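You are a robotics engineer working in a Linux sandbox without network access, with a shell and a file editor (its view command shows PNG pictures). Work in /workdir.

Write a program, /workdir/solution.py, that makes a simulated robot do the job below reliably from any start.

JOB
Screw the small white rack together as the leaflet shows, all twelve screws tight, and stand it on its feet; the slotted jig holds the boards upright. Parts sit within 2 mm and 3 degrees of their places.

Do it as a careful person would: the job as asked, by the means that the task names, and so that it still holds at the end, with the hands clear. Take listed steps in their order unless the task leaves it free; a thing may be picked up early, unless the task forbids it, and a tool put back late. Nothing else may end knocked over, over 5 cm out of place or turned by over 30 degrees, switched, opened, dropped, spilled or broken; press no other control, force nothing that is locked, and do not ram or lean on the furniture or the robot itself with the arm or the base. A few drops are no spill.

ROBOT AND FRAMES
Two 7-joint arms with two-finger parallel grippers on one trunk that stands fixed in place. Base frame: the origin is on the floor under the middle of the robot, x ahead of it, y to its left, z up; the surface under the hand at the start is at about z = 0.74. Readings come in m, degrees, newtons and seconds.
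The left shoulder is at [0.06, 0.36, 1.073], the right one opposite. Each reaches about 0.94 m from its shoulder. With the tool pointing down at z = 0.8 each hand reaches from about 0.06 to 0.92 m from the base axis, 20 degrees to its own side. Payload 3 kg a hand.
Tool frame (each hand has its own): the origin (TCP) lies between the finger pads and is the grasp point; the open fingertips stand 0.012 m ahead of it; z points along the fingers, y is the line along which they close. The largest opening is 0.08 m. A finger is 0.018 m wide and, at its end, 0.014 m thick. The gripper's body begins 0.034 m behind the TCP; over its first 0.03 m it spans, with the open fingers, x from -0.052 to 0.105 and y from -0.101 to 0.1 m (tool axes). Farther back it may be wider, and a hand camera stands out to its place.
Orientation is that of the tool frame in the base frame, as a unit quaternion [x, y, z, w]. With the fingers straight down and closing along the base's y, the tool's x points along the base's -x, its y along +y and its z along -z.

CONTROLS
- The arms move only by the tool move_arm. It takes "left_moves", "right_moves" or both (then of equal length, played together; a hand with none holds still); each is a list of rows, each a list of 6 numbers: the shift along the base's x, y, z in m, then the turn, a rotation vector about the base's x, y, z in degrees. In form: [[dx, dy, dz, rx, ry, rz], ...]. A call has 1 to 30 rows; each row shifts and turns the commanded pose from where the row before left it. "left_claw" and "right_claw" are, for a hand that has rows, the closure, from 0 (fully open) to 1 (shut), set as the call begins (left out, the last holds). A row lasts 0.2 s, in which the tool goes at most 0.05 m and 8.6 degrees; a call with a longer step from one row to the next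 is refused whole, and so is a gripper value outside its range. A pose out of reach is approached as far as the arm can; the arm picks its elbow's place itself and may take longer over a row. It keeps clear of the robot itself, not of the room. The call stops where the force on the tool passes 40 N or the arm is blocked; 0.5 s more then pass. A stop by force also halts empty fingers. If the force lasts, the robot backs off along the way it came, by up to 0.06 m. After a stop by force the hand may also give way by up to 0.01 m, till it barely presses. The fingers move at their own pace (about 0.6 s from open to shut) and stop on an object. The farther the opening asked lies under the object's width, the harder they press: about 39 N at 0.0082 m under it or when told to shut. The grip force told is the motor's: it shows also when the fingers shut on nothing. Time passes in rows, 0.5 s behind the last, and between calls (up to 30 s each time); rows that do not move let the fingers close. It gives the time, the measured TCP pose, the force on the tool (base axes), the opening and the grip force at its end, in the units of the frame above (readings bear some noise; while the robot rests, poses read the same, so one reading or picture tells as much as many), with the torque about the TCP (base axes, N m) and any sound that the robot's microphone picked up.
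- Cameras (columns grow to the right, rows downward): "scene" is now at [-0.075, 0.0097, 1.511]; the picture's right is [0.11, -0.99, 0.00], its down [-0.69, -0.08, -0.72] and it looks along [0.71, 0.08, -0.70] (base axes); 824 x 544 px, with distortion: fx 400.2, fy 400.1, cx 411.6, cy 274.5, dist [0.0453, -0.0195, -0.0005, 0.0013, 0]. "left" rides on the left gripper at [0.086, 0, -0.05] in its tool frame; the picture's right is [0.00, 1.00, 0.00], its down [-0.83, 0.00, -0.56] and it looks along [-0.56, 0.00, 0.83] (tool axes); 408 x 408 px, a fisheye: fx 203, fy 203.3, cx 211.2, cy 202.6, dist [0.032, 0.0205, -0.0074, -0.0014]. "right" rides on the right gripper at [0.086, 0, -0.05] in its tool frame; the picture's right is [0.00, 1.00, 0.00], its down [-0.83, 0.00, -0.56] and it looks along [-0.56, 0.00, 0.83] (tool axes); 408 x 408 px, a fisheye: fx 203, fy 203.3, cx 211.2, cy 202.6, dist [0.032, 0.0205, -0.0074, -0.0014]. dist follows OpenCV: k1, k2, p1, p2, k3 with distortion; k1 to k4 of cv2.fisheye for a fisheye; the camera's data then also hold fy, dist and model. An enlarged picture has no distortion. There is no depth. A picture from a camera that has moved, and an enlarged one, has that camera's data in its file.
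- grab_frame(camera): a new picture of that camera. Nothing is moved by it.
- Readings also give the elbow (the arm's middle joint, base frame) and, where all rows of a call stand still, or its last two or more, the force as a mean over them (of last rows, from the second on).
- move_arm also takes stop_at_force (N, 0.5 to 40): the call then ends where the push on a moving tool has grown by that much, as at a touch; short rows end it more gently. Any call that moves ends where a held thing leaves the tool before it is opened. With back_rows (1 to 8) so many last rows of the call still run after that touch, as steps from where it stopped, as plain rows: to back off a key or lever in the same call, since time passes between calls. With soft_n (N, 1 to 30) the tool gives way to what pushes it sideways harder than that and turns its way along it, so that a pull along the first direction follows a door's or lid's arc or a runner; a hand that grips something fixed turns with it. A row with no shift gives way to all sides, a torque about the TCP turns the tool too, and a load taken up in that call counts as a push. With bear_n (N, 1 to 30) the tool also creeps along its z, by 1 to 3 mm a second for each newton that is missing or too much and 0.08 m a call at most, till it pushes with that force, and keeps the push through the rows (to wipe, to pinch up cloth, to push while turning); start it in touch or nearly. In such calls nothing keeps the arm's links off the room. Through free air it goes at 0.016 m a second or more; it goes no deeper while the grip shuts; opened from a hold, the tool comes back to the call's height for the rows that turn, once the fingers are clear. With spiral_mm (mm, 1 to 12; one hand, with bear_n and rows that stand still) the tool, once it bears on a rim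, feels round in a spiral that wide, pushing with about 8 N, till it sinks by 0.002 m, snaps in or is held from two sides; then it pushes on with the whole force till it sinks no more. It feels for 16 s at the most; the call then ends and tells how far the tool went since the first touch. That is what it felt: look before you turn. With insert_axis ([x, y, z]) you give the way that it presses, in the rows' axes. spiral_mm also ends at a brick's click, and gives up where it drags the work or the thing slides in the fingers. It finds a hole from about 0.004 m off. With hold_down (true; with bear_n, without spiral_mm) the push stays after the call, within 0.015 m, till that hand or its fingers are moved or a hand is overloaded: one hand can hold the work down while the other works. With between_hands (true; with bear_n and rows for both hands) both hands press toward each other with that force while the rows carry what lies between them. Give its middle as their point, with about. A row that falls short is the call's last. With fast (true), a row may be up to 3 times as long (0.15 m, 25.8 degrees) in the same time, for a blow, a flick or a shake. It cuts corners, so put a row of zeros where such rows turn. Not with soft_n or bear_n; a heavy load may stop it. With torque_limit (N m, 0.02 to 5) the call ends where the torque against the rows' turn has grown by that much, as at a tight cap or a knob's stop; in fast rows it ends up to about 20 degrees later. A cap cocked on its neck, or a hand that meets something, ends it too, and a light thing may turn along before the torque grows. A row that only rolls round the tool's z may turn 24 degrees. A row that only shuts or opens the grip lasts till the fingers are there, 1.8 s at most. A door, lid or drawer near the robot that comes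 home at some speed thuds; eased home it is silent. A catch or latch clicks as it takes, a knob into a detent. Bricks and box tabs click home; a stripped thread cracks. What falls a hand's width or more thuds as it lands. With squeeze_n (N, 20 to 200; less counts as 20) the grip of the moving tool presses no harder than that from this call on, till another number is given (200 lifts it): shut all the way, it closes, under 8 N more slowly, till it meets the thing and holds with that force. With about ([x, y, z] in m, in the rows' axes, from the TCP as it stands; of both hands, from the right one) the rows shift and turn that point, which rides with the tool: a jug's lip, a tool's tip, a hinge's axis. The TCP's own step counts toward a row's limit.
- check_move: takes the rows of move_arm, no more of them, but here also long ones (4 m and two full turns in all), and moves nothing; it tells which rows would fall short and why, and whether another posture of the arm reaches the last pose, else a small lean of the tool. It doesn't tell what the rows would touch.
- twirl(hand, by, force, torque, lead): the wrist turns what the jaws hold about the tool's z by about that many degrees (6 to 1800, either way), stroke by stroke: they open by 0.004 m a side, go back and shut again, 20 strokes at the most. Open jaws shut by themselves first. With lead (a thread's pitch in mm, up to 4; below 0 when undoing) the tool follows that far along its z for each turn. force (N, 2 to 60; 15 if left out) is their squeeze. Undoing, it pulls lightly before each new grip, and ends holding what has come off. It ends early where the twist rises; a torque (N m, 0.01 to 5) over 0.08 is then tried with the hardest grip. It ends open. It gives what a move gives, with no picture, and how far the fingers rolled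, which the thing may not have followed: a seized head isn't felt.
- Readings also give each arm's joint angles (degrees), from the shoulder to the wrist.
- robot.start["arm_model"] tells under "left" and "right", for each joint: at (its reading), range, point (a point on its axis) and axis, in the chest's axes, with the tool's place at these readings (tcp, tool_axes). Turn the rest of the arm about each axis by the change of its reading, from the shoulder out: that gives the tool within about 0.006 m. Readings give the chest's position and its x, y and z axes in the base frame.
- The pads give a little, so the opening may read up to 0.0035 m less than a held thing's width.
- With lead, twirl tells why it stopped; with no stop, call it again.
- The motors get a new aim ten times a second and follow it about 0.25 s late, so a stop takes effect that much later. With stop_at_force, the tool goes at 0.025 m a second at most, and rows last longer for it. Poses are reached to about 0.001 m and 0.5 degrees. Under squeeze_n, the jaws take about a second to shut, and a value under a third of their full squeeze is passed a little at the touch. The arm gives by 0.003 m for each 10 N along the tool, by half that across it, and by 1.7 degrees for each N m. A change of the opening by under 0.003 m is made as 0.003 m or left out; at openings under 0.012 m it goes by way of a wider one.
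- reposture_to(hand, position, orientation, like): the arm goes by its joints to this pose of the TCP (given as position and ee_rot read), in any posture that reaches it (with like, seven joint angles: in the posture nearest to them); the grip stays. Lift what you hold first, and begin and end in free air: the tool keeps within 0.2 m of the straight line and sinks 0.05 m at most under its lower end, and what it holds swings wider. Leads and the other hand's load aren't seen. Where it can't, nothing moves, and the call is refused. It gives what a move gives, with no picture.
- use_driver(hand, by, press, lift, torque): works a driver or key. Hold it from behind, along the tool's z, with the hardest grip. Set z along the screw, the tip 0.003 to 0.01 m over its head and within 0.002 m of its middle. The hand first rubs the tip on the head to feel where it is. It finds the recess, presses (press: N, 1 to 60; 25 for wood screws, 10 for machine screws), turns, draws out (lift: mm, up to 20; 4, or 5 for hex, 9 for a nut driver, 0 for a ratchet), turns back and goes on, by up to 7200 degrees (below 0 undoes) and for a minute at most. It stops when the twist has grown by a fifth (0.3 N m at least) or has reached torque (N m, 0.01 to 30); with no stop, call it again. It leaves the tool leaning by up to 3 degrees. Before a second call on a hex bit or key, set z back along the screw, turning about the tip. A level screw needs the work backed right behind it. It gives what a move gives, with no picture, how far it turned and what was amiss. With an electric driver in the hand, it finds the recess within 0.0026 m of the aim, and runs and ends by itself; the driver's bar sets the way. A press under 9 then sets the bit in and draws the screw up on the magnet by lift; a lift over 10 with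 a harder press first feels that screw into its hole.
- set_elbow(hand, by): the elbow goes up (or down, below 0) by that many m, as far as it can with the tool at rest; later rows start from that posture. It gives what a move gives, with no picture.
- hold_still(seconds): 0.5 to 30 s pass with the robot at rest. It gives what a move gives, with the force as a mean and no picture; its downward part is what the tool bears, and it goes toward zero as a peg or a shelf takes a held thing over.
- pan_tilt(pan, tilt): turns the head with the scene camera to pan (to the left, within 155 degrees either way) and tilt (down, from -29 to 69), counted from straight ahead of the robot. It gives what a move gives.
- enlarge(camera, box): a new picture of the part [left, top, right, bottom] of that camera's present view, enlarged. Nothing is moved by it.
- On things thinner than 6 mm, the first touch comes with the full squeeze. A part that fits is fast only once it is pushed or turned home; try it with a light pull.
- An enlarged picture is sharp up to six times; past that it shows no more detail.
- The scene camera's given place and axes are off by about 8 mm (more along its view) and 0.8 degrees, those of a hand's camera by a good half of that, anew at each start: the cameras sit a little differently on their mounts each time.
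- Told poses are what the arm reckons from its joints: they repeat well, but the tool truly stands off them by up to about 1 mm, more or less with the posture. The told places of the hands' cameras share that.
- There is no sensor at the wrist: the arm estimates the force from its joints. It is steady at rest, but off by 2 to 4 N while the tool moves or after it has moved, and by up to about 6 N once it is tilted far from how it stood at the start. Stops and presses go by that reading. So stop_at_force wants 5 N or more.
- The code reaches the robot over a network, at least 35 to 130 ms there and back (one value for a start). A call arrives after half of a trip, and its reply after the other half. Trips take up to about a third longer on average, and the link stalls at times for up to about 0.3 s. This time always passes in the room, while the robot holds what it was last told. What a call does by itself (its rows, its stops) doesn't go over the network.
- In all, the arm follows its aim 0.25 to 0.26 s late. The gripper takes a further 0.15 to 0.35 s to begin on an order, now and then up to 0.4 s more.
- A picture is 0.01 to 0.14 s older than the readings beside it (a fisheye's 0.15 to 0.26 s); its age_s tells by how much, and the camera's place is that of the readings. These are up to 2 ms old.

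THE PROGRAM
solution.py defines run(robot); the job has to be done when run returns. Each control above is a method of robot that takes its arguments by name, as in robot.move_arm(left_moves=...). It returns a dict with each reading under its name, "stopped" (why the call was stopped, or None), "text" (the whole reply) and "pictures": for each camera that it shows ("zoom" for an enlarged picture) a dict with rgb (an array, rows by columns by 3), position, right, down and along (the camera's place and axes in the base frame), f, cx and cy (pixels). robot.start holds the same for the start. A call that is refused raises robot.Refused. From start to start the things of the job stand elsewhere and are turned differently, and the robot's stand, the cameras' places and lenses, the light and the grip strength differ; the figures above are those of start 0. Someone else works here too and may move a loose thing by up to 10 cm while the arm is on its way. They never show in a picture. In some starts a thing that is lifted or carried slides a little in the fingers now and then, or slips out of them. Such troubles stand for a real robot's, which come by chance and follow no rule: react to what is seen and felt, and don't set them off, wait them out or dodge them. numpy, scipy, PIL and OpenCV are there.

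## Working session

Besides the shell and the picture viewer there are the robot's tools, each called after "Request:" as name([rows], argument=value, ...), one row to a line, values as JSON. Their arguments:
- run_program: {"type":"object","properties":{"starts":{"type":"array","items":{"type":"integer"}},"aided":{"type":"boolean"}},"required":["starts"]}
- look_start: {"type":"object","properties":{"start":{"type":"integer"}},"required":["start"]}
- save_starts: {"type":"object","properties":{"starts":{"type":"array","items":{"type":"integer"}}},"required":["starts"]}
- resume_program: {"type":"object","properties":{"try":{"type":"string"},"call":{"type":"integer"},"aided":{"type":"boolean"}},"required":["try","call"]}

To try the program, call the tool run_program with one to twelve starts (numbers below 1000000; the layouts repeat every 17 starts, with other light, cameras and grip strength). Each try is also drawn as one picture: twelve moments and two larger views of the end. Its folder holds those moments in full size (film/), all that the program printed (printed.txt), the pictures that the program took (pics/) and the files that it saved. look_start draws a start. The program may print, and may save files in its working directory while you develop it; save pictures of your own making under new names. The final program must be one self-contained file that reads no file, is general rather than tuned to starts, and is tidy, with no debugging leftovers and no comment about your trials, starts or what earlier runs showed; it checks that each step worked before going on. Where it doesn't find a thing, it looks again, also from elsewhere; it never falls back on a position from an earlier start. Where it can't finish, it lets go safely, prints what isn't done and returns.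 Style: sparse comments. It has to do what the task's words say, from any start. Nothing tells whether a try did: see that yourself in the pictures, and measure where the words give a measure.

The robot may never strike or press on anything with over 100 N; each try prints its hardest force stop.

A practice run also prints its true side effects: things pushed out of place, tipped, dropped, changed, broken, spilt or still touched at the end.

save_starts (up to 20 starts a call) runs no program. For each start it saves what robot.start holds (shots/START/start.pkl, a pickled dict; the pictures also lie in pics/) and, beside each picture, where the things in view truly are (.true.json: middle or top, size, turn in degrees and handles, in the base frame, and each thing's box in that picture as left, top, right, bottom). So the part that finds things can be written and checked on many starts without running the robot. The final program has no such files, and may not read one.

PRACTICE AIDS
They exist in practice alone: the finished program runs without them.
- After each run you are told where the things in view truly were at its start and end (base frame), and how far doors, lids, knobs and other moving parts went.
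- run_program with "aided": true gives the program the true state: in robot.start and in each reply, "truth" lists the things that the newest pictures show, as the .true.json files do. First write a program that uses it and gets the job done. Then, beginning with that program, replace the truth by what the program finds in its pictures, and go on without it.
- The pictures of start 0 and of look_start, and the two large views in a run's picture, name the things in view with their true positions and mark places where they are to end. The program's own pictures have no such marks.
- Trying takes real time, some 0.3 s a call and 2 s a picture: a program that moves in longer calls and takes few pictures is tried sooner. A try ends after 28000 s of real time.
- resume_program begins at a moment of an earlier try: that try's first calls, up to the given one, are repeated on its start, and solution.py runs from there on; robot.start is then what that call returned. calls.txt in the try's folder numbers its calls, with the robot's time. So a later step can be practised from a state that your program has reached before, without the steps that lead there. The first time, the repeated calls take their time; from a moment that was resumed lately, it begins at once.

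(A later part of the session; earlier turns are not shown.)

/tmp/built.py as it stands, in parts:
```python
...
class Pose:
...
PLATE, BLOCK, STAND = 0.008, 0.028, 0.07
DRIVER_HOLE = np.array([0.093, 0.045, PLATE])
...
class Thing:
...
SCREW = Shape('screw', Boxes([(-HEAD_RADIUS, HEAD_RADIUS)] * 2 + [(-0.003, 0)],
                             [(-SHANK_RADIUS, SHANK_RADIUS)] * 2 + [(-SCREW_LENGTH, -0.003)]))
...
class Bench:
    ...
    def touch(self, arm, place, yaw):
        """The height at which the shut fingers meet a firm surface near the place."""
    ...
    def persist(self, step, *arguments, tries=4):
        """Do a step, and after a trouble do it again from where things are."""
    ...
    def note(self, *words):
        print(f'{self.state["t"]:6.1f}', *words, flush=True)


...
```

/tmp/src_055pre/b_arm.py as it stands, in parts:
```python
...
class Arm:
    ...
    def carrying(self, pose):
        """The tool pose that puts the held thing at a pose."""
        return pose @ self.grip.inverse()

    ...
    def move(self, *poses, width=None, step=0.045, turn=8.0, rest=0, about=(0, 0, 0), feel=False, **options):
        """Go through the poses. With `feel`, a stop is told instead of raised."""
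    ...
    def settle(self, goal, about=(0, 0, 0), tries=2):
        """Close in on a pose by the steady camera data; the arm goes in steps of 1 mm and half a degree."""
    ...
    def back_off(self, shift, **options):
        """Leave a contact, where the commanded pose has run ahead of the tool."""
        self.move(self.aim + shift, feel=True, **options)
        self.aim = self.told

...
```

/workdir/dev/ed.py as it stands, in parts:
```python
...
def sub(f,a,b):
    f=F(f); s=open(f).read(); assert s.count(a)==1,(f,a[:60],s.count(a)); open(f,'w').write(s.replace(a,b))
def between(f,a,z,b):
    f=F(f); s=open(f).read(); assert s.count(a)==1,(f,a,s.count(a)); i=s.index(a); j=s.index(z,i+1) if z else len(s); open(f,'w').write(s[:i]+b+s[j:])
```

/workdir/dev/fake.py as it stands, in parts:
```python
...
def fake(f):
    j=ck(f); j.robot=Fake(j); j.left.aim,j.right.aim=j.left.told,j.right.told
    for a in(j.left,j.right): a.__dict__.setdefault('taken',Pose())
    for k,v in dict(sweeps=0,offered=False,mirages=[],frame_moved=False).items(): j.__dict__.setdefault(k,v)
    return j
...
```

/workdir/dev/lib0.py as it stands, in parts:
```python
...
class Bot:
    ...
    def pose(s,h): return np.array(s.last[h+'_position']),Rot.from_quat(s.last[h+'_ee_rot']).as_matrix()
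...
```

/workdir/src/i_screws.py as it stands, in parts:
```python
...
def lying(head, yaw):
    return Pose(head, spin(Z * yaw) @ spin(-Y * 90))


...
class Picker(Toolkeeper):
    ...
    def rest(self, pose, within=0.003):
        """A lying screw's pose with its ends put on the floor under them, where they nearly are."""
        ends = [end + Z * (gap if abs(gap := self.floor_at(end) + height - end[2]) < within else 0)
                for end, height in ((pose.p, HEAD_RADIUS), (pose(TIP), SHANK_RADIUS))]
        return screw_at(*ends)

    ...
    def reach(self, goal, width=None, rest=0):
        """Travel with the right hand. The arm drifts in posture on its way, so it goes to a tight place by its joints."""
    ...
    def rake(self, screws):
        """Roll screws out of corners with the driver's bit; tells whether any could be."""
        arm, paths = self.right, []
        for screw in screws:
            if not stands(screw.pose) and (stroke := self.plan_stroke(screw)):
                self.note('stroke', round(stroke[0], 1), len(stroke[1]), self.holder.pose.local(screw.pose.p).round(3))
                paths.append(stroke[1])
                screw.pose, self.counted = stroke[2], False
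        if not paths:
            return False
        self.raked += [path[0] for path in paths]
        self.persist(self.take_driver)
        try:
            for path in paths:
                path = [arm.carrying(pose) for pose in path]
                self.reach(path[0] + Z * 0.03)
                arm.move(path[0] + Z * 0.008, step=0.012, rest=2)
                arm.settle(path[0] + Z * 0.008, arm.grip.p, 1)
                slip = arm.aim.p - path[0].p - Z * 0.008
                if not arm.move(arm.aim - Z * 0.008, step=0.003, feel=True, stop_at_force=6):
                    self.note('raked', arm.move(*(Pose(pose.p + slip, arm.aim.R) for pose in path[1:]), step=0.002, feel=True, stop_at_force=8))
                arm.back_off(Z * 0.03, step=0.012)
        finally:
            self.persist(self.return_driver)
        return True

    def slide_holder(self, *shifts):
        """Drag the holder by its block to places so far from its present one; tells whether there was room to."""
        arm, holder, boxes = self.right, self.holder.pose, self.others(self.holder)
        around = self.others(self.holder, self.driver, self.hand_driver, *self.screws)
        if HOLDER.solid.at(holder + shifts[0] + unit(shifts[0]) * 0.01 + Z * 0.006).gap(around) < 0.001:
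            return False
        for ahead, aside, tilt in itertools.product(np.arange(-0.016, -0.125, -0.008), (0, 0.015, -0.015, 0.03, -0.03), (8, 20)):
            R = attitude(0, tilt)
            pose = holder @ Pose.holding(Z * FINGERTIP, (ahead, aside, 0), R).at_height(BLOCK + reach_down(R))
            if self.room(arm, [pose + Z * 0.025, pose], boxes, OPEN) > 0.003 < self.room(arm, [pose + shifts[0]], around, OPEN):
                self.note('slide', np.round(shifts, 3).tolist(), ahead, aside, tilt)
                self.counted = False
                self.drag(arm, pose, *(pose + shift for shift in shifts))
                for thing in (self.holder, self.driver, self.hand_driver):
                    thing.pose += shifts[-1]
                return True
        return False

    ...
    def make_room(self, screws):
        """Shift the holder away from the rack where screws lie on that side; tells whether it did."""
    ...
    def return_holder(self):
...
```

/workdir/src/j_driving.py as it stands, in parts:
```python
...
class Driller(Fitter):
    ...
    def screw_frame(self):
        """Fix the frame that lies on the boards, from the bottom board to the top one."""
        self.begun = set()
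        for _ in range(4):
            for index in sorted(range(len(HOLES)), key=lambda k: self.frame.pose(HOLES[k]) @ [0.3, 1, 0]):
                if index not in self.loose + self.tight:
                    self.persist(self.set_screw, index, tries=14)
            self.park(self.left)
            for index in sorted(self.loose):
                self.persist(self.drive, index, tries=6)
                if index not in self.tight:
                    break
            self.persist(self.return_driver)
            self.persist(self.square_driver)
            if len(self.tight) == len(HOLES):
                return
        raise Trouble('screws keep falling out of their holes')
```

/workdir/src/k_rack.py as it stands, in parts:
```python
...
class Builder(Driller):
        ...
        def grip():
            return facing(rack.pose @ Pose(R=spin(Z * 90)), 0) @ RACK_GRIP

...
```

```bash
cd /workdir; cat > /tmp/p.py <<'E'
exec(open('/workdir/dev/ed.py').read())
between('i_s',"""        try:
            for path in paths:
""","    def slide_holder(",'''        try:
            for path in paths:
                self.draw_bit([arm.carrying(pose) for pose in path])
        finally:
            self.persist(self.return_driver)
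        return True

    def draw_bit(self, path):
        """Lower the bit from over the stand's height and draw it along the path; it gives up at any touch."""
        arm, near = self.right, path[0] + Z * 0.008
        self.reach(near + Z * STAND, rest=2)
        if not arm.move(near, step=0.005, rest=2, feel=True, stop_at_force=10):
            arm.settle(near, arm.grip.p, 1)
            slip = arm.aim.p - near.p
            if not arm.move(arm.aim - Z * 0.008, step=0.003, feel=True, stop_at_force=6):
                self.note('raked', arm.move(*(Pose(pose.p + slip, arm.aim.R) for pose in path[1:]), step=0.002, feel=True, stop_at_force=8))
        arm.back_off(Z * (near.p[2] + STAND - arm.aim.p[2]), step=0.012)

''')
sub('j_d',"self.persist(self.drive, index, tries=6)","self.persist(self.drive, index, tries=8)")
E
python3 /tmp/p.py; sed -n 120,255p src/b_arm.py; cat dev/full.sh; cat dev/b.sh; ls dev
```

```text
        self.offset = np.zeros(3)
        self.aim = self.told

    def reading(self, name):
        return self.bench.state[f'{self.side}_{name}']

    @property
    def told(self):
        return Pose(self.offset + self.reading('position'), Rotation.from_quat(self.reading('ee_rot')).as_matrix())

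    @property
    def joints(self):
        return np.array(self.reading('joint angles'))

    @property
    def flipped(self):
        return abs(self.joints[4]) > 85 or abs(self.joints[2]) > 60

    @property
    def width(self):
        return self.reading('grip_width')

    @property
    def force(self):
        return np.array(self.reading('ft_force'))

    def hand(self, pose, width=None, load=True):
        load = self.held.shape.solid.at(self.grip) if self.held and load else Boxes()
        return (HAND + fingers(self.width if width is None else width) + load).at(pose)

    def carrying(self, pose):
        """The tool pose that puts the held thing at a pose."""
        return pose @ self.grip.inverse()

    def check_hold(self):
        """Keep the held thing's pose up to date; one that has slipped out is taken to have dropped straight down."""
        thing = self.held
        if thing:
            thing.pose = self.told @ self.grip
            if self.width < 0.55 * self.held_width:
                self.held, thing.pose = None, Pose(thing.pose.p, self.taken.R).at_height(self.taken.p[2])
                raise Lost(f'the {thing.shape.name} slipped from the {self.side} hand')

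    def hold(self, thing, tool):
        self.held, self.grip, self.held_width, self.taken = thing, tool.inverse() @ thing.pose, self.width, thing.pose

    def take(self, thing, width):
        """Shut the fingers on a thing that is so wide."""
        opening = self.width
        for rest in (1, 5):
            self.move(width=0, rest=rest, squeeze_n=200)
            if -0.004 < self.width - width < 0.002:
                return self.hold(thing, self.told)
        missed = Trouble(f'the fingers missed the {thing.shape.name} (opening {self.width * 1000:.1f} mm)')
        self.move(width=opening, rest=5)
        self.back_off(-self.aim.R[:, 2] * 0.05, step=0.012)
        raise missed

    def release(self, width):
        self.check_hold()
        self.held = None
        self.move(width=width)

    def body(self):
        return self.hand(self.told) + self.links.boxes(self.joints)

    def move(self, *poses, width=None, step=0.045, turn=8.0, rest=0, about=(0, 0, 0), feel=False, **options):
        """Go through the poses. With `feel`, a stop is told instead of raised."""
        path = [self.aim]
        for pose in poses:
            path += path[-1].toward(pose, step, turn, about)
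        rows = [[*map(float, b.p - a.p), *map(float, spin_of(b.R @ a.R.T))] for a, b in zip(path, path[1:])]
        rows += [[0.0] * 6] * max(rest, 0 if rows else 1)
        if width is not None:
            options[f'{self.side}_claw'] = float(np.clip(1 - width / OPEN, 0, 1))
        for first in range(0, len(rows), 30):
            stopped = self.bench.call('move_arm', **{f'{self.side}_moves': rows[first:first + 30]}, **options)['stopped']
            self.aim = self.told if stopped or 'bear_n' in options else path[min(first + 30, len(path) - 1)]
            self.check_hold()
            if stopped:
                if feel:
                    return stopped
                raise Bump(stopped)
        distance, angle = self.aim.apart(self.told)
        if not feel and (distance > 0.012 or angle > 5):
            self.aim = self.told
            raise Bump(f'the {self.side} arm fell short by {distance * 1000:.0f} mm, {angle:.0f} degrees')
        return None

    def settle(self, goal, about=(0, 0, 0), tries=2):
        """Close in on a pose by the steady camera data; the arm goes in steps of 1 mm and half a degree."""
        for _ in range(tries):
            now = self.exact()
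            twist = whole_steps(spin_of(goal.R @ now.R.T), 0.5)
            shift = whole_steps(goal(about) - now.turned(spin(twist))(about), 0.001)
            if not twist.any() and not shift.any():
                return
            self.move(self.aim.turned(spin(twist)) + shift, step=0.01, rest=2)

    def back_off(self, shift, **options):
        """Leave a contact, where the commanded pose has run ahead of the tool."""
        self.move(self.aim + shift, feel=True, **options)
        self.aim = self.told

    def raise_elbow(self):
        """A wrist that straightens flips over unless the elbow is up."""
        easy = self.links.easy(self.aim)
        if easy is not None and abs(self.joints - easy)[[2, 4]].min() > 10:
            before = self.joints
            self.bench.call('set_elbow', hand=self.side, by=0.3)
            self.bench.note('elbow', before, self.joints, easy, (self.told.p - self.aim.p) * 1e3)
            self.check_hold()

    def reposture(self, pose, joints):
        reply = self.bench.call('reposture_to', hand=self.side, position=(pose.p - self.offset).tolist(),
                                orientation=Rotation.from_matrix(pose.R).as_quat().tolist(), like=joints.tolist())
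        self.aim = self.told
        self.check_hold()
        if reply['stopped']:
            raise Bump(reply['stopped'])

    def look(self, points, pad=8):
        """An enlarged picture of the hand camera that takes in the points."""
        lens = self.bench.lens[self.side]
        local = (self.told @ self.mount).local(np.reshape(points, (-1, 3)))
        radius = np.hypot(local[:, 0], local[:, 1]) + 1e-9
        angle = np.minimum(np.arctan2(radius, local[:, 2]), 1.2)
        angle *= 1 + sum(k * angle ** (2 * n + 2) for n, k in enumerate(lens['dist']))
        pixels = np.array([lens['cx'], lens['cy']]) + lens['f'] * local[:, :2] * (angle / radius)[:, None]
        view = View(self.bench.enlarge(self.side, pixels, pad), self.mount)
        self.offset += view.tool.p - self.told.p
        return view

    def exact(self):
        """The tool's pose by the camera's data, which are steadier than the readings."""
        return self.look(self.told(Z * FINGERTIP)).tool
#!/bin/bash
# full.sh [ck first-step [last-step]] : dev build that runs the steps with checkpoints
cd /workdir
dev/b.sh $1 <<EOT
def run(robot):
    j=restore(robot,CK) if 'CK' in globals() else fresh(robot,Builder)
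    def go():
        steps=j.steps()
        for k in range(${2:-0},${3:-14}):
            name,step,tries=steps[k]; j.robot.tag=f's{k}'; j.note('STEP',k,name,'cpu',round(time.process_time()),'wall',time.strftime('%H:%M:%S'))
            j.persist(step,tries=tries)
            checkpoint(j,k+1)
        print('DONE')
    guarded(j,go)
EOT
#!/bin/bash
# b.sh [checkpoint.pkl] <<< code : all src + dev helpers + CK + stdin -> solution.py
cd /workdir; { cat src/[a-y]_*.py dev/rec.py; if [ -n "$1" ]; then python -c "import base64,zlib,sys;print('CK=zlib.decompress(base64.b64decode(%r))'%base64.b64encode(zlib.compress(open('$1','rb').read())).decode())"; fi; cat -; } > solution.py; python -m py_compile solution.py
b.sh
bench0.py
e.sh
ed.py
fake.py
full.sh
kin0.py
layouts.py
lib0.py
mont.py
more0.py
off.py
old_i.py
r.sh
rec.py
show.py
view0.py
x.sh
```

```bash
cd /workdir; sed -i 's/${3:-14}/${3:-15}/' dev/full.sh; cat dev/rec.py; cat > /tmp/k4.py <<'E'
exec(open('/workdir/dev/fake.py').read())
j=fake('runs/055_start94/ck_11.pkl'); j.holder_home=None; H=j.holder.pose
base=[t for t in j.things if t.shape is not SCREW]
s=Thing(SCREW,j.rest(lying(H([0.013,0.048,0.012]),H.yaw+0),0.1)); j.things=base+[s]
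print(j.make_room([s]), j.holder.pose.p, j.holder_home)
j.check_holder=lambda: j.holder.pose@Pose(DRIVER_HOLE)
j.return_holder(); print(j.holder.pose.p)
s.pose=j.rest(lying(j.holder.pose([0.05,0,0.012]),H.yaw+70),0.1)
j.square_driver=lambda:None; j.robot.next_width=[0.042]; j.return_driver=lambda:None
print(j.rake([s]))
E
python3 /tmp/k4.py
```

```text
import pickle,time,io,sys,types,base64,zlib,traceback
np.set_printoptions(precision=4,suppress=True,linewidth=170)
class Recorder:
    """dev only: keeps pictures, with tags, and truth"""
    def __init__(s,robot,n=0): s.r=robot; s.start=robot.start; s.Refused=robot.Refused; s.log=[]; s.tag=''; s.truth=[]; s.n=n; s.job=None
    def __getattr__(s,name):
        def f(**k):
            s.n+=1
            r=getattr(s.r,name)(**k)
            if 'truth' in r: s.truth=r['truth']
            s.last=r
            if 'left_position' in r and s.job is not None:
                with open('moves.txt','a') as f: print(s.n,name,*[f'{a[0]} {np.round(r[a+"_position"],4).tolist()} q {r[a+"_joint angles"]} F {r[a+"_ft_force"]} w {r[a+"_grip_width"]}' for a in('left','right') if a+'_moves' in k or k.get('hand')==a],str(r.get('stopped') or '')[:110],r.get('sound') or '',file=f)
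            if name=='enlarge' and s.job is not None:
                j=s.job; s.log.append(dict(tag=s.tag,cam=k['camera'],n=s.n,truth=r.get('truth'),t=j.state['t'],
                    mount=(j.scene_fix if k['camera']=='scene' else getattr(j,k['camera']).mount).__dict__,
                    things=[(t.shape.name,t.pose.p,t.pose.R) for t in j.things],width={a.side:a.width for a in(j.left,j.right)}))
            return r
        return f
def _named():
    d={k:v for k,v in globals().items() if isinstance(v,(type,Shape)) and not k.startswith('_') and (isinstance(v,Shape) or v.__module__==Pose.__module__)}
    d.update({'FRAMES0':FRAMES[0],'FRAMES1':FRAMES[1]}); return d
class _P(pickle.Pickler):
    def persistent_id(s,o):
        if isinstance(o,Recorder): return 'rec'
        return s.ids.get(id(o))
def checkpoint(job,name):
    f=io.BytesIO(); p=_P(f,2); p.ids={id(v):k for k,v in _named().items()}
    state,lens=job.state,job.lens
    job.state={k:v for k,v in state.items() if k!='pictures'}
    job.lens={c:{k:(v.shape if k=='rgb' else v) for k,v in l.items()} for c,l in lens.items()}
    p.dump((job.robot.n,job)); job.state,job.lens=state,lens
    open(f'ck_{name}.pkl','wb').write(f.getvalue()); job.note('CK',name); savelog(job)
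def savelog(job): pickle.dump(job.robot.log,open('log.pkl','wb'))
def restore(robot,data):
    rec=Recorder(robot); d=_named()
    class U(pickle.Unpickler):
        def persistent_load(s,k): return rec if k=='rec' else d[k]
    rec.n,job=U(io.BytesIO(data)).load(); rec.job=job
    for l in job.lens.values(): l['rgb']=np.zeros(l['rgb'],np.uint8)
    return job
def fresh(robot,cls):
    rec=Recorder(robot); rec.job=cls(rec); return rec.job
def tru(job,word):
    for t in job.robot.truth:
        if word in t['name'] and 'size' in t: print('   T',t['name'],t['centre'],t['yaw'],t['tilt'])
def guarded(job,f):
    try: f()
    except Exception: traceback.print_exc(limit=-4,file=sys.stdout)
    savelog(job)
def trn(job,word,near,r=0.03):
    for t in job.robot.truth:
        if word in t['name'] and 'size' in t and np.linalg.norm(np.array(t['centre'])-near)<r: print('   T',t['name'],t['centre'],'tilt',t['tilt'])
def _note(self,*words):
    with open('notes.txt','a') as f: print(f'{self.state["t"]:6.1f} #{self.robot.n}',*words,file=f)
Bench.note=_note
    slide [[-0.0, -0.055, -0.0]] -0.016 0 8
True [ 0.7833 -0.3033  0.7359] [ 0.7833 -0.2483  0.7359]
    holder off [ 0. 55.  0.]
    slide [[0.0, 0.049, 0.0]] -0.016 0 8
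    holder off [0.  5.5 0. ]
[ 0.7833 -0.2538  0.7359]
    stroke 50.4 12 [0.05  0.    0.012]
    raked None
True
```

```bash
cd /workdir; sed -i "s/^    rec.n,job=U(io.BytesIO(data)).load(); rec.job=job/&; job.__dict__.setdefault('holder_home',None)/" dev/rec.py; dev/full.sh runs/055_start94/ck_11.pkl 11; ls -la solution.py
```

```text
-rw-r--r-- 1 agent agent 157184 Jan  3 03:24 solution.py
```

Request:
resume_program(try="055_start94", call=1429, aided=true)

```text
start 94: the program ran to its end; ended at 3132 s after 937 calls; force stops 1, the hardest at 40 N; side effects: none; picture: runs/056_start94/film.png
truly, at the start (base frame, m): small ladder frame middle [0.664, 0.064, 0.747], turned 93.0 degrees; small shelf board middle [0.79, 0.51, 0.795], turned 0.0 degrees; small shelf board middle [0.79, 0.46, 0.795], turned 0.0 degrees; small shelf board middle [0.79, 0.41, 0.795], turned 0.0 degrees; small ladder frame middle [0.79, 0.303, 0.765], turned 0.0 degrees; electric cross screwdriver middle [0.872, -0.206, 0.901], turned -90.0 degrees; cross screwdriver middle [0.874, -0.295, 0.843], turned -90.0 degrees; screw holder middle [0.78, -0.25, 0.775], turned -90.0 degrees; way bar (green end pushed in: it drives in; red: o middle [0.867, -0.206, 0.85], slid to 0.005 (shut -0.005, open 0.005); slotted jig middle [0.858, 0.061, 0.76], turned -95.0 degrees
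truly, at the end (base frame, m): small ladder frame middle [0.67, -0.038, 0.895], turned 90.0 degrees; small shelf board middle [0.67, 0.054, 0.975], turned 90.0 degrees; small shelf board middle [0.67, 0.054, 0.875], turned 90.0 degrees; small shelf board middle [0.67, 0.054, 0.775], turned 90.0 degrees; small ladder frame middle [0.67, 0.146, 0.895], turned 81.0 degrees; desk fan speed dial middle [0.35, -0.745, 0.997], turned to 0.0 degrees (shut 0.0, open 120.0); desk fan middle [0.35, -0.815, 1.149], turned -180.0 degrees
truly, parts that move: way bar (green end pushed in: it drives in; red: o slides from -5 (shut) to 5 (open) mm: 5 at the start, 5 to 5 on the way, 5 at the end; desk fan speed dial turns from 0 (shut) to 120 (open) degrees: 0 at the start, 0 to 0 on the way, 0 at the end; electric cross screwdriver shaft turns from 0 (shut) to 360 (open) degrees: -18784 at the start, -35185.3 to -18784 on the way, -35185.3 at the end
DONE
```

```bash
cd /workdir; grep -n "slide\|holder off\|stroke\|raked\|CK\|trying\|cost\|standing" runs/056_start94/notes.txt | cut -c1-150; awk '{print}' runs/056_start94/moves.txt | grep -n "passe\|40 N" | cut -c1-260
```

```text
2:1895.7 #1430 cost True 2.1 [ 0.045 -0.118  0.006]
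11:1929.1 #1454 cost True 2.2 [-0.045 -0.104  0.006]
14:1934.0 #1456 the screw is not where it was; trying again
19:1974.4 #1487 cost True 2.3 [-0.156 -0.11   0.006]
28:2006.8 #1511 cost True 1.8 [-0.145 -0.116  0.006]
37:2039.0 #1534 cost False 2.6 [ 0.006 -0.085  0.012]
40:2048.9 #1537 stopped in row 4 (right hand): the force on the tool changed by as much as was asked; the commanded pose now lies on the row's line, a
45:2093.9 #1568 cost False 2.9 [-0.045 -0.103  0.006]
52:2115.6 #1583 cost True 0.0 [-0.082 -0.054  0.032]
64:2156.1 #1612 cost False 3.8 [ 0.006 -0.085  0.012]
68:2164.5 #1616 stopped in row 5 (right hand): the force on the tool changed by as much as was asked; the commanded pose now lies on the row's line, a
76:2204.5 #1649 cost False 5.8 [ 0.005 -0.085  0.012]
79:2216.3 #1652 stopped in row 5 (right hand): the force on the tool changed by as much as was asked; the commanded pose now lies on the row's line, a
86:2260.8 #1685 cost False 7.1 [ 0.005 -0.085  0.012]
93:2288.2 #1700 cost True 0.0 [-0.077 -0.051  0.032]
104:2327.3 #1727 slide [[-0.0, -0.055, -0.0]] -0.016 0 8
113:2360.3 #1765 cost False 4.7 [0.013 0.048 0.012]
117:2387.3 #1770 stopped in row 4 (right hand): the force on the tool changed by as much as was asked; the commanded pose now lies on the row's line, 
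121:2422.7 #1798 cost False 5.7 [0.013 0.049 0.012]
125:2432.1 #1803 stopped in row 4 (right hand): the force on the tool changed by as much as was asked; the commanded pose now lies on the row's line, 
129:2469.0 #1832 stroke 5.5 3 [0.013 0.048 0.012]
133:2510.3 #1848 raked None
140:2542.8 #1887 cost False 5.6 [0.009 0.059 0.012]
148:2582.9 #1904 cost True 0.0 [-0.08   0.012  0.032]
200:2807.0 #2077 the hole is not where it was; trying again
213:2864.4 #2135 the bit does not find the recess; trying again
237:2969.7 #2232 the bit does not find the recess; trying again
249:3024.3 #2288 the bit does not find the recess; trying again
264:3075.4 #2331 CK 12
271:3109.8 #2350 CK 13
275:3112.6 #2352 holder off [-5.1115 53.5112  0.    ]
276:3112.6 #2352 slide [[-0.005, 0.048, 0.0]] -0.016 0 8
279:3122.4 #2359 holder off [-3.3558 14.1515  0.    ]
280:3122.4 #2359 CK 14
282:3131.6 #2366 standing 0.564773452456924 882 [-17.1895   0.      14.6369]
283:3131.6 #2366 CK 15
```

View /workdir/runs/056_start94/film.png

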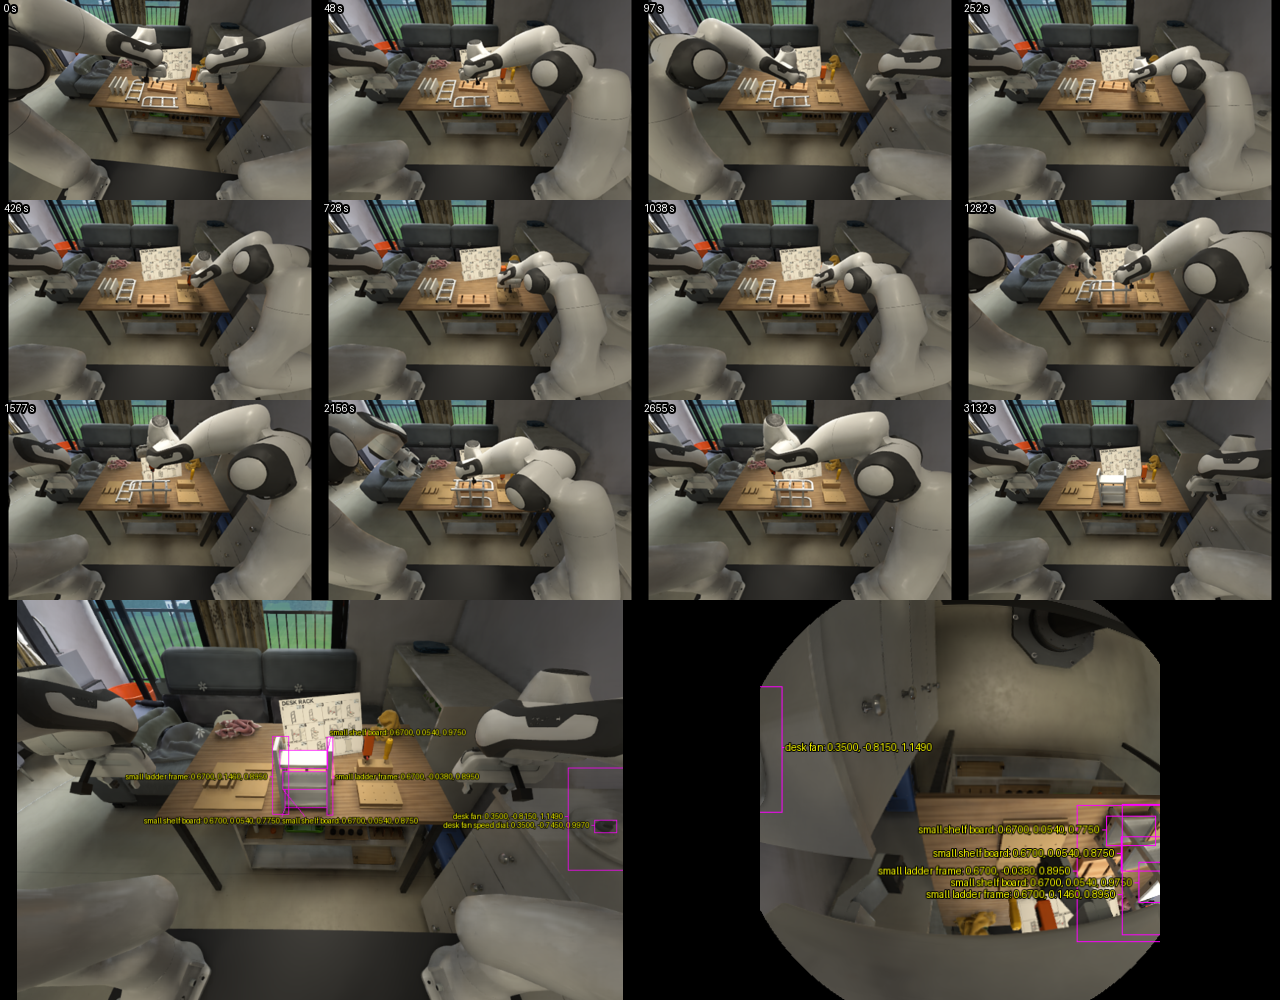

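```bash
cd /workdir; for d in runs/05[345]_start*; do echo $(basename $d) $(grep -m2 " touch" $d/notes.txt | awk '{printf "%.1f ",$4}') z $(grep "holes holder" $d/notes.txt | head -1 | sed 's/.*\[ *\([0-9.]*\) *\(-[0-9.]*\) *\([0-9.]*\) *\] \[.*/\3/') seats $(grep -c " seat " $d/notes.txt) down $(grep " down \[" $d/notes.txt | tr -d '[]' | awk '{s+=$6;n++} END{if(n)printf "%.1f",s/n}') retries $(grep -c "trying again" $d/notes.txt); done; sed -n 1,95p src/g_stock.py
```

```text
053_start80 0.6 0.8 z 0.7394 seats 17 down 0.4 retries 8
053_start81 0.5 -0.2 z 0.7382 seats 12 down 0.2 retries 5
053_start82 0.8 0.0 z 0.7397 seats 57 down 0.1 retries 8
053_start83 0.2 0.4 z 0.7389 seats 22 down 1.0 retries 3
053_start84 0.3 0.0 z 0.7404 seats 13 down 0.9 retries 6
053_start85 -0.0 -0.4 z 0.7393 seats 19 down 1.0 retries 10
053_start86 0.5 0.7 z 0.7399 seats 23 down 0.2 retries 6
053_start87 0.7 0.4 z 0.7396 seats 0 down 0.4 retries 6
053_start88 0.3 0.5 z 0.7394 seats 65 down 1.4 retries 16
053_start89 0.6 -0.0 z 0.7392 seats 12 down 0.7 retries 12
053_start90 0.7 0.3 z 0.7393 seats 20 down 0.3 retries 8
053_start91 1.1 0.3 z 0.7394 seats 0 down 0.9 retries 7
054_start91 z 0.7395 seats 0 down retries 0
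055_start100 0.2 1.6 z 0.7392 seats 9 down 1.1 retries 7
055_start101 1.7 0.2 z 0.7391 seats 20 down 1.2 retries 5
055_start102 0.7 -0.3 z 0.7395 seats 13 down 0.5 retries 2
055_start103 0.4 0.4 z 0.7391 seats 42 down 0.4 retries 4
055_start92 -0.6 -0.2 z 0.7385 seats 13 down 1.2 retries 2
055_start93 -0.2 -1.7 z 0.7371 seats 56 down 0.1 retries 7
055_start94 0.7 -3.7 z 0.7364 seats 15 down 0.1 retries 27
055_start95 0.9 0.4 z 0.7391 seats 14 down 0.7 retries 1
055_start96 1.8 -0.1 z 0.7399 seats 13 down 0.6 retries 4
055_start97 0.2 0.7 z 0.7393 seats 12 down 0.6 retries 6
055_start98 0.7 0.3 z 0.7393 seats 33 down 0.5 retries 4
055_start99 -0.4 0.6 z 0.739 seats 12 down 0.6 retries 3


# ---------------------------------------------------------------- taking stock

FROM_ABOVE, FROM_CLOSE, FROM_AFAR = (0, 15, 10, 0.26, 0), (0, 15, -3, 0.17, 0), (0, 20, 10, 0.38, 0)


def block(name, *spans, pose=Pose()):
    return Thing(Shape(name, Boxes(*spans)), pose)


def facing(pose, yaw):
    """Of a symmetric thing's two poses, the one that heads nearer to the yaw."""
    return pose if abs(wrap(pose.yaw - yaw)) <= 90 else pose.turned(spin(Z * 180))


class Workshop(Bench):
    """Finds the things and keeps track of them."""

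    def __init__(self, robot):
        super().__init__(robot)
        self.loose, self.tight, self.jig_home, self.jig_free = [], [], None, False

    def clear_view(self):
        for arm in sorted((self.left, self.right), key=lambda arm: abs(arm.told.p[1])):
            self.park(arm)
        return self.overview()

    def find(self, shape, views, height, turn=90, count=3):
        found = locate(shape, views, np.array([0.75, 0.05, self.table + height]), (0.25, 0.6), turn=turn, count=count)
        if found[0][1] < 0.25:
            raise Trouble(f'cannot find the {shape.name}')
        return [pose for pose, _ in found]

    def find_frames(self, views):
        first, *others = self.find(LADDER, views, 0.02, count=5)
        second = next((pose for pose in others if pose.apart(first)[0] > 0.13), None)
        if second is None:
            raise Trouble('cannot find both frames')
        return sorted((first, second), key=lambda pose: abs(pose.p[1]))

    def find_table_front(self, views, limit):
        """The first long edge of the table top that lies nearer than the limit."""
        points = grid(Pose((limit - 0.1, 0, self.table)), (0.1, 0.35), 0.002)
        strength = cue_map('edge', views, points)[..., 0].mean(0)
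        columns = np.nonzero(strength > 0.6 * strength.max())[0]
        return points[0, columns[-1], 0]

    def calibrate_arm(self, arm):
        top = self.table
        self.things = [block('unknown', [(0.55, 1.1), (-0.5, 0.65), (top, top + 0.11)],
                             [(0.78, 1.1), (-0.45, 0.3), (top, top + 0.23)])]
        views = self.clear_view()
        near, far = self.find_frames(views)
        holder = self.find(HOLDER, views, 0, turn=30)[0]
        self.things = [block('unknown', [(0.5, 1.1), (-0.6, 0.65), (top, top + 0.015)],
                             [(near.p[0] + 0.05, 1.1), (-0.6, 0.65), (top, top + 0.045)],
                             [(0.55, 1.1), (far.p[1] + 0.05, 0.7), (top, top + 0.11)],
                             [(holder.p[0] + 0.04, 1.1), (-0.7, holder.p[1] + 0.1), (top, top + 0.23)])]
        frame = self.calibrate(arm, near)
        self.park(arm)
        return frame

    def calibrate_cameras(self):
        self.call('pan_tilt', pan=0, tilt=45)
        self.lens['scene'] = self.call('grab_frame', camera='scene')['pictures']['scene']
        poses = [self.persist(self.calibrate_arm, arm, tries=6) for arm in (self.left, self.right)]
        self.table = np.mean([pose.p[2] for pose in poses]) - THICK
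        self.calibrate_scene(poses[1])

    def take_stock(self):
        views, top = self.clear_view(), self.table
        self.frames = [Thing(shape, pose.at_height(top + height))
                       for shape, pose, height in zip(FRAMES, self.find_frames(views), (THICK, CLEATS + THICK))]
        self.jig = Thing(JIG, self.find(JIG, views, JIG_HEIGHT)[0])
        self.holder = Thing(HOLDER, self.find(HOLDER, views, 0, turn=30)[0])
        self.driver = Thing(DRIVER, self.holder.pose @ Pose(DRIVER_HOLE))
        self.hand_driver = Thing(Shape('hand driver', HAND_DRIVER), self.holder.pose)
        boards = self.find(BOARDS, views, 0.008 + BOARD_WIDTH / 2)[0]
        self.boards = [Thing(BOARD, boards @ Pose(Y * y)) for y in (-0.05, 0, 0.05)]
        self.table_front = self.find_table_front(views, min(thing.corners(0)[:, 0].min()
                                                            for thing in (self.holder, self.jig)) - 0.02)
        insert = block('insert', [(-0.15, 0.15), (-0.24, 0.1), (-0.056, -0.047)], pose=boards)
        self.things = [*self.frames, self.jig, self.holder, self.driver, self.hand_driver, *self.boards, insert,
                       self.backdrop(self.jig, 0.5, 0), self.backdrop(self.frames[1], 0.1, 0.3)]
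        middle = (self.holder.corners(0)[:, 1].max() + insert.corners(0)[:, 1].min()) / 2
        self.work_place = Pose((self.table_front + 0.085, middle + 0.02, top + JIG_HEIGHT))

    def backdrop(self, thing, right, left):
        """The space behind a thing, where the leaflet leans."""
        x = max(thing.corners(0)[:, 0].max(), self.holder.corners(0)[:, 0].max()) + 0.035
        y = thing.corners(0)[:, 1]
        return block('backdrop', [(0, 0.3), (y.min() - right, y.max() + left), (0, 0.32)],
                     pose=Pose((x, 0, self.table), spin(Y * 20)))
```

```bash
cd /workdir; for d in runs/055_start* runs/053_start8[0-8]; do echo -n "$(basename $d) "; for n in $(grep " touch" $d/notes.txt | awk '{print substr($2,2)}'); do grep -E "^$((n-2)) " $d/moves.txt | sed 's/q \[[^]]*\]//; s/stopped in row/row/; s/(.*//; s/move_arm//; s/ w [0-9.]*//' | tr '\n' ' '; echo -n "[$(grep "#$n touch" $d/notes.txt | awk '{printf "%.1f",$4}')] "; done; echo; done
```

```text
055_start100 28  l [0.6447, 0.0188, 0.7664]  F [1.0, 0.3, 0.3] row 7  [0.2] 58  r [0.6454, 0.0208, 0.7667]  F [0.4, 0.7, 0.7] row 7  [1.6] 
055_start101 32  l [0.596, -0.0574, 0.7655]  F [2.7, -0.7, 0.4] row 6  [1.7] 61  r [0.5978, -0.0582, 0.7663]  F [0.1, -1.2, 1.8] row 7  [0.2] 
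055_start102 29  l [0.6453, 0.1187, 0.7662]  F [-0.4, 1.3, 0.4] row 6  [0.7] 57  r [0.6465, 0.1193, 0.7663]  F [0.7, 0.9, -0.6] row 8  [-0.3] 
055_start103 31  l [0.6455, 0.0193, 0.7662]  F [1.2, 1.2, 1.5] row 7  [0.4] 61  r [0.6459, 0.0189, 0.7659]  F [-0.3, 0.0, 0.8] row 7  [0.4] 
055_start92 30  l [0.7196, -0.0055, 0.7662]  F [-0.3, -1.0, 0.8] row 8  [-0.6] 59  r [0.7176, -0.0055, 0.7657]  F [-1.1, -0.5, 2.8] row 7  [-0.2] 
055_start93 29  l [0.6352, -0.0278, 0.7661]  F [-1.4, -0.3, 0.8] row 7  [-0.2] 60  r [0.6382, -0.0291, 0.7653]  F [0.2, 0.3, 2.0] row 8  [-1.7] 
055_start94 32  l [0.6629, 0.043, 0.7661]  F [-0.8, 0.4, 2.5] row 6  [0.7] 68  r [0.6587, 0.0432, 0.7666]  F [0.7, 0.6, 2.5] row 7  [-3.7] 
055_start95 29  l [0.6439, 0.0195, 0.7665]  F [-0.1, 0.0, 3.2] row 7  [0.9] 59  r [0.6457, 0.0215, 0.7665]  F [0.6, 0.6, 1.8] row 7  [0.4] 
055_start96 30  l [0.6964, 0.0191, 0.7678]  F [0.8, -1.4, 0.4] row 6  [1.8] 60  r [0.6957, 0.0208, 0.7669]  F [-0.4, -0.8, 0.1] row 7  [-0.1] 
055_start97 29  l [0.6451, 0.019, 0.7659]  F [-0.4, -0.3, -0.6] row 8  [0.2] 59  r [0.6467, 0.0184, 0.7663]  F [2.3, 0.3, 1.1] row 7  [0.7] 
055_start98 29  l [0.6951, 0.0184, 0.7661]  F [0.7, 0.7, 0.3] row 7  [0.7] 59  r [0.6947, 0.0206, 0.7664]  F [-1.7, -0.4, 1.9] row 7  [0.3] 
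055_start99 31  l [0.6449, 0.0708, 0.7672]  F [0.8, -2.2, -0.1] row 7  [-0.4] 61  r [0.6454, 0.069, 0.7663]  F [1.5, 0.0, 1.9] row 7  [0.6] 
053_start80 30  l [0.646, 0.0198, 0.7664]  F [1.7, 0.2, 0.8] row 7  [0.6] 61  r [0.6451, 0.0218, 0.7662]  F [0.3, 0.6, 1.0] row 7  [0.8] 
053_start81 32  l [0.6947, 0.02, 0.7663]  F [0.1, 0.1, 0.2] row 7  [0.5] 62  r [0.6953, 0.0189, 0.7646]  F [-0.8, 0.0, -0.5] row 7  [-0.2] 
053_start82 31  l [0.6446, 0.07, 0.7663]  F [0.1, 0.9, -0.6] row 7  [0.8] 62  r [0.6459, 0.0708, 0.7666]  F [1.4, -0.2, 1.6] row 7  [0.0] 
053_start83 32  l [0.6453, 0.0198, 0.7662]  F [0.2, 0.0, 0.9] row 8  [0.2] 62  r [0.6456, 0.0206, 0.7662]  F [0.3, -0.1, 1.8] row 7  [0.4] 
053_start84 30  l [0.5976, -0.0577, 0.7662]  F [0.8, -0.9, -1.1] row 6  [0.3] 60  r [0.5997, -0.0592, 0.7676]  F [-0.8, -0.1, -0.2] row 7  [0.0] 
053_start85 29  l [0.6451, 0.1178, 0.7659]  F [-0.2, 2.5, 1.4] row 6  [-0.0] 59  r [0.6455, 0.1198, 0.7664]  F [0.7, 2.5, 1.8] row 8  [-0.4] 
053_start86 29  l [0.644, 0.0203, 0.7659]  F [1.8, 1.1, 1.1] row 7  [0.5] 61  r [0.6464, 0.0206, 0.7664]  F [0.3, -0.7, 0.8] row 7  [0.7] 
053_start87 29  l [0.6952, 0.1205, 0.7662]  F [0.7, 0.7, -0.4] row 7  [0.7] 57  r [0.6965, 0.1203, 0.7675]  F [-1.6, 2.2, -1.6] row 7  [0.4] 
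053_start88 30  l [0.6453, -0.0294, 0.7667]  F [1.0, -0.9, 0.7] row 6  [0.3] 59  r [0.6461, -0.0305, 0.7665]  F [0.6, 0.4, 0.8] row 6  [0.5] 
```

```bash
cd /workdir; head -12 runs/055_start94/notes.txt | cut -c1-200; awk '$1>=33 && $1<=72' runs/055_start94/moves.txt | cut -c1-150; head -8 runs/055_start93/notes.txt | cut -c1-200; cat dev/off.py
```

```text
   0.0 #0 STEP 0 find the parts cpu 0 wall 00:25:13
   8.8 #7 elbow [ -1.  -28.1 -21.6 146.8 -11.6  60.2 -14.4] [-15.8 -26.4  -7.6 147.1  -4.   59.3 -20.6] [-24.056  -26.3099   0.0886 147.1209   0.0457  59.189  -24.    ] [ 0.6 -0.7 -0.5]
  14.8 #12 elbow [ 13.9  27.   15.6 109.  -16.   36.3  25.6] [ 14.   27.   15.6 109.  -16.   36.3  25.6] [ 28.7517  25.9041  -0.1071 109.621   -4.3259  34.8709  18.    ] [-1.2155 -0.3788 -0.6947]
  20.4 #17 elbow [ 19.8  24.1  16.1 112.7 -22.3  31.5  37.5] [ 19.8  24.1  16.1 112.7 -22.3  31.5  37.5] [ 35.1375  23.0745   0.104  113.311  -10.872   30.0379  30.    ] [-1.311  -0.046  -0.2101]
  24.0 #20 elbow [ -8.6  23.5  33.2 116.1  -9.5  36.8 -35.3] [  5.3  20.9  18.8 116.2   0.4  36.4 -41.9] [ 24.144   19.8099  -0.6673 116.114   11.1842  36.9619 -49.    ] [-0.7732 -0.14    0.2376]
  32.7 #29 elbow [ 52.8  21.1 -31.  125.9 -61.3  -2.9  75.3] [ 52.8  21.1 -30.9 126.  -61.2  -2.9  75.3] [ 40.1524  19.5007 -18.2224 123.7406 -74.3012   0.7487  85.    ] [-0.9479 -0.3279 -0.867 ]
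  38.2 #34 touch 0.721041223566532
  39.1 #35 elbow [ 16.3  44.3  12.8  94.6 -13.5  42.6  35.7] [ 16.4  44.4  12.8  94.5 -13.5  42.7  35.7] [27.0636 43.1911  0.6242 95.2164 -0.6436 41.596  28.    ] [ 0.1215  0.6281 -0.179 ]
  52.2 #44 elbow [ 24.2  34.8  12.7  95.  -15.1  42.   27.7] [ 24.2  34.8  12.7  94.9 -15.1  42.   27.7] [35.4244 35.1489 -0.3906 94.0275 -4.3143 41.386  21.    ] [ 0.3668 -0.4237 -0.2029]
  55.7 #47 elbow [  4.9  30.2  28.  103.8 -11.4  41.8 -30.1] [ 15.8  27.9  15.9 104.   -1.8  41.1 -36.2] [ 29.7128  28.1025   0.6335 102.9838   8.6438  41.2127 -43.    ] [-2.      1.9981  1.2088]
  73.7 #64 elbow [ 54.1  26.1 -23.3 117.8 -42.7   2.3  61.5] [ 54.1  26.1 -23.3 117.8 -42.7   2.4  61.4] [ 35.1554  25.8321  -3.9753 113.5545 -63.7097   8.3215  76.    ] [ 0.9853 -0.4213  2.3431]
  80.2 #70 touch -3.726123640367618
34 move_arm l [0.6645, 0.0444, 0.807] q [16.3, 44.3, 12.8, 94.6, -13.5, 42.6, 35.7] F [-0.4, -1.0, -0.9] w 0.0  
35 set_elbow l [0.6646, 0.0441, 0.8072] q [16.4, 44.4, 12.8, 94.5, -13.5, 42.7, 35.7] F [-0.6, -1.2, -0.4] w 0.0  
36 move_arm l [0.4208, 0.5198, 1.0594] q [-17.2, -26.4, -6.3, 147.2, -3.3, 59.0, -21.2] F [-0.2, -1.8, -1.0] w 0.0  
39 move_arm r [0.6527, 0.0414, 0.9792] q [22.9, 30.4, 13.9, 92.8, -13.3, 49.0, 25.6] F [-0.3, 0.9, 2.3] w 0.08  
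41 move_arm r [0.6528, 0.0501, 0.9156] q [24.5, 36.1, 12.5, 93.4, -15.6, 42.7, 27.4] F [-1.2, 0.6, 1.1] w 0.08  
42 move_arm r [0.649, 0.0472, 0.9197] q [24.2, 34.8, 12.7, 95.0, -15.1, 42.0, 27.7] F [0.2, 1.5, 1.0] w 0.08  
44 set_elbow r [0.649, 0.0472, 0.9196] q [24.2, 34.8, 12.7, 94.9, -15.1, 42.0, 27.7] F [0.3, 1.6, 1.1] w 0.08  
45 move_arm r [0.6387, -0.0094, 0.9346] q [4.9, 30.2, 28.0, 103.8, -11.4, 41.8, -30.1] F [0.2, 1.3, 0.2] w 0.08  
47 set_elbow r [0.6387, -0.0095, 0.9349] q [15.8, 27.9, 15.9, 104.0, -1.8, 41.1, -36.2] F [-0.4, 0.7, 0.5] w 0.08  
48 move_arm r [0.6456, -0.0272, 0.9353] q [29.5, 24.4, 0.4, 110.7, -6.5, 30.0, 18.0] F [0.3, 2.4, 0.9] w 0.08  
49 move_arm r [0.6475, -0.0287, 0.9332] q [29.4, 24.9, 0.3, 110.0, -6.6, 30.9, 17.7] F [0.4, 1.5, 0.5] w 0.08  
51 move_arm r [0.6107, 0.0857, 0.933] q [48.2, 35.2, -9.0, 89.8, -5.2, 52.9, 77.0] F [-1.8, 0.3, 1.3] w 0.08  
52 move_arm r [0.6083, 0.0889, 0.9341] q [48.7, 35.0, -9.2, 90.1, -5.6, 52.5, 77.7] F [-0.6, 0.5, 0.4] w 0.08  
54 move_arm r [0.6039, 0.1074, 0.9337] q [40.3, 31.8, 1.3, 98.2, -11.1, 37.0, 32.3] F [0.1, 1.2, 0.5] w 0.08  
55 move_arm r [0.6049, 0.1102, 0.9349] q [40.7, 32.0, 1.0, 97.7, -11.6, 36.9, 32.8] F [0.3, 0.7, 0.0] w 0.08  
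57 move_arm r [0.5458, 0.0196, 0.9513] q [32.3, 21.5, 5.8, 106.8, -0.5, 56.2, 20.8] F [0.8, 1.8, 1.7] w 0.08  
58 move_arm r [0.5456, 0.0157, 0.9511] q [32.1, 21.1, 5.7, 107.5, -0.5, 56.0, 20.5] F [0.2, 1.9, 1.7] w 0.08  
60 move_arm r [0.6545, 0.0495, 1.0553] q [34.6, 20.6, 0.9, 100.7, -13.4, 35.7, 27.5] F [-2.1, 0.9, 1.3] w 0.08  
62 move_arm r [0.6149, 0.0367, 0.938] q [54.1, 26.1, -23.3, 117.8, -42.7, 2.3, 61.5] F [0.3, 0.9, 1.9] w 0.08  
64 set_elbow r [0.6149, 0.0367, 0.9381] q [54.1, 26.1, -23.3, 117.8, -42.7, 2.4, 61.4] F [0.1, 1.0, 1.9] w 0.08  
65 move_arm r [0.6612, 0.0442, 0.7964] q [27.9, 51.8, 7.7, 81.5, -8.1, 47.0, 38.2] F [1.4, -0.3, 0.1] w 0.0  
66 move_arm r [0.6589, 0.0432, 0.7948] q [28.1, 51.8, 7.5, 81.7, -8.3, 47.2, 38.5] F [1.9, 1.1, 1.0] w 0.0  
67 move_arm r [0.6593, 0.0433, 0.7791] q [28.3, 53.6, 7.3, 80.9, -8.5, 46.2, 38.5] F [0.4, 1.9, 1.6] w 0.0  
68 move_arm r [0.6587, 0.0432, 0.7666] q [28.4, 55.0, 7.1, 80.3, -8.5, 45.3, 38.6] F [0.7, 0.6, 2.5] w 0.0 stopped in row 7 (right hand): the force on
70 move_arm r [0.6598, 0.0427, 0.8075] q [27.8, 50.4, 7.7, 82.3, -7.8, 47.8, 38.0] F [0.5, 2.1, 0.3] w 0.0  
71 move_arm r [0.4145, -0.4423, 1.0611] q [-3.1, -32.9, -9.5, 151.7, -5.5, 60.8, -8.5] F [0.4, 2.4, 0.5] w 0.0  
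72 move_arm r [0.4167, -0.4405, 1.0649] q [-2.9, -32.2, -9.1, 150.5, -5.5, 62.0, -8.0] F [0.1, 1.2, -0.5] w 0.0  
   0.0 #0 STEP 0 find the parts cpu 0 wall 00:24:53
   8.9 #7 elbow [ -3.6 -27.5 -19.  146.7 -10.   60.1 -15.5] [ -3.6 -27.6 -19.  146.7 -10.   60.1 -15.5] [-24.056  -26.3099   0.0886 147.1209   0.0457  59.189  -24.    ] [ 1.3 -0.7  0.1]
  23.3 #18 elbow [  6.4  23.8  24.6 113.2  -5.3  37.1 -34.6] [  6.4  23.8  24.6 113.3  -5.4  37.  -34.5] [ 28.9793  21.7927   1.1719 113.1607   9.1984  37.4014 -44.    ] [-0.1878  0.1021  0.1912]
  36.8 #31 touch -0.17363507168910441
  37.7 #32 elbow [ 22.4  46.2  13.6  91.2 -14.5  44.5  42.4] [ 22.3  46.2  13.8  91.  -14.3  44.7  42.1] [34.2939 45.071  -0.2019 91.5463  0.2081 43.383  34.    ] [0.2081 0.3206 0.0264]
  48.1 #38 elbow [  8.5  20.1  22.4 110.3 -14.8  42.3  25.1] [  8.5  20.1  22.4 110.3 -14.8  42.3  25.1] [ 29.4821  18.5429   0.0253 110.5506  -3.9749  41.3195  18.    ] [-1.8732 -0.4545 -2.1903]
  51.5 #42 elbow [ 11.4  24.3  20.5 113.8 -19.3  35.2  29. ] [ 11.4  24.3  20.5 113.8 -19.3  35.2  29. ] [ 31.01    22.6233   0.1633 114.9476  -5.1433  32.9102  20.    ] [-0.129   0.8261  0.338 ]
  55.0 #45 elbow [-12.   20.6  38.5 121.4 -11.   34.6 -33. ] [  3.5  17.7  22.8 121.6  -0.8  34.  -39.9] [ 26.3499  16.3526  -0.3197 121.4962  11.2207  34.8861 -48.    ] [ 0.8717 -0.2786 -0.0754]
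import sys,glob,json,pickle,time,os
src=''.join(open(f).read() for f in sorted(glob.glob('/workdir/src/[a-y]_*.py')))
open('/tmp/built.py','w').write(src); exec(compile(src,'/tmp/built.py','exec'))
np.set_printoptions(precision=4,suppress=True,linewidth=170)
def pic(f):
    z=json.load(open(f[:-4]+'.json')); z['rgb']=cv2.imread(f)[:,:,::-1].copy(); return z
def load(f,mount=None): return View(pic(f),mount)
def bgr(log,gain=1): return np.clip((np.exp(log)-12)*gain,0,255).astype(np.uint8)[:,:,::-1].copy()
def tile(ims,cols,out='/tmp/a.png',sc=1):
    ims=[cv2.cvtColor(i,cv2.COLOR_GRAY2BGR) if i.ndim==2 else i for i in ims]
    if sc!=1: ims=[cv2.resize(i,None,fx=sc,fy=sc,interpolation=cv2.INTER_AREA if sc<1 else cv2.INTER_CUBIC) for i in ims]
    H=max(i.shape[0] for i in ims); W=max(i.shape[1] for i in ims); M=np.zeros((-(-len(ims)//cols)*H,cols*W,3),np.uint8)
    for k,i in enumerate(ims): M[k//cols*H:k//cols*H+i.shape[0],k%cols*W:k%cols*W+i.shape[1]]=i
    cv2.imwrite(out,M)
def truth(layout):
    T={}
    for c in('scene','left','right'):
        for t in json.load(open(f'/workdir/shots/{layout}/pics/000_{c}.true.json'))['things']: T[(t['name'],tuple(t['centre']))]=t
    return list(T.values())
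def draw(im,v,segs,col=(0,255,0)):
    for s in segs:
        a,b=v.project(np.array(s[:2]))*8
        if max(abs(a).max(),abs(b).max())<1e6: cv2.line(im,tuple(int(x) for x in a),tuple(int(x) for x in b),col,1,cv2.LINE_AA,3)
    return im
exec(open('/workdir/dev/rec.py').read())
class _Dummy:
    start={}; Refused=Exception
def ck(f): return restore(_Dummy(),open(f,'rb').read())
def runviews(run,keep=lambda l:True):
    """[(log entry, View)] of a run folder"""
    L=pickle.load(open(f'{run}/log.pkl','rb')); fs=sorted(glob.glob(f'{run}/pics/*zoom.png'),key=lambda f:int(os.path.basename(f).split('_')[0]))
    fs=fs[-len(L):] if len(fs)>len(L) else fs; out=[]
    for l,f in zip(L,fs):
        if not keep(l): continue
        if l['cam']=='scene': v=load(f); v.pose=v.pose@Pose(**l['mount'])
        else: v=load(f,Pose(**l['mount']))
        l['file']=f; out.append((l,v))
    return out
```

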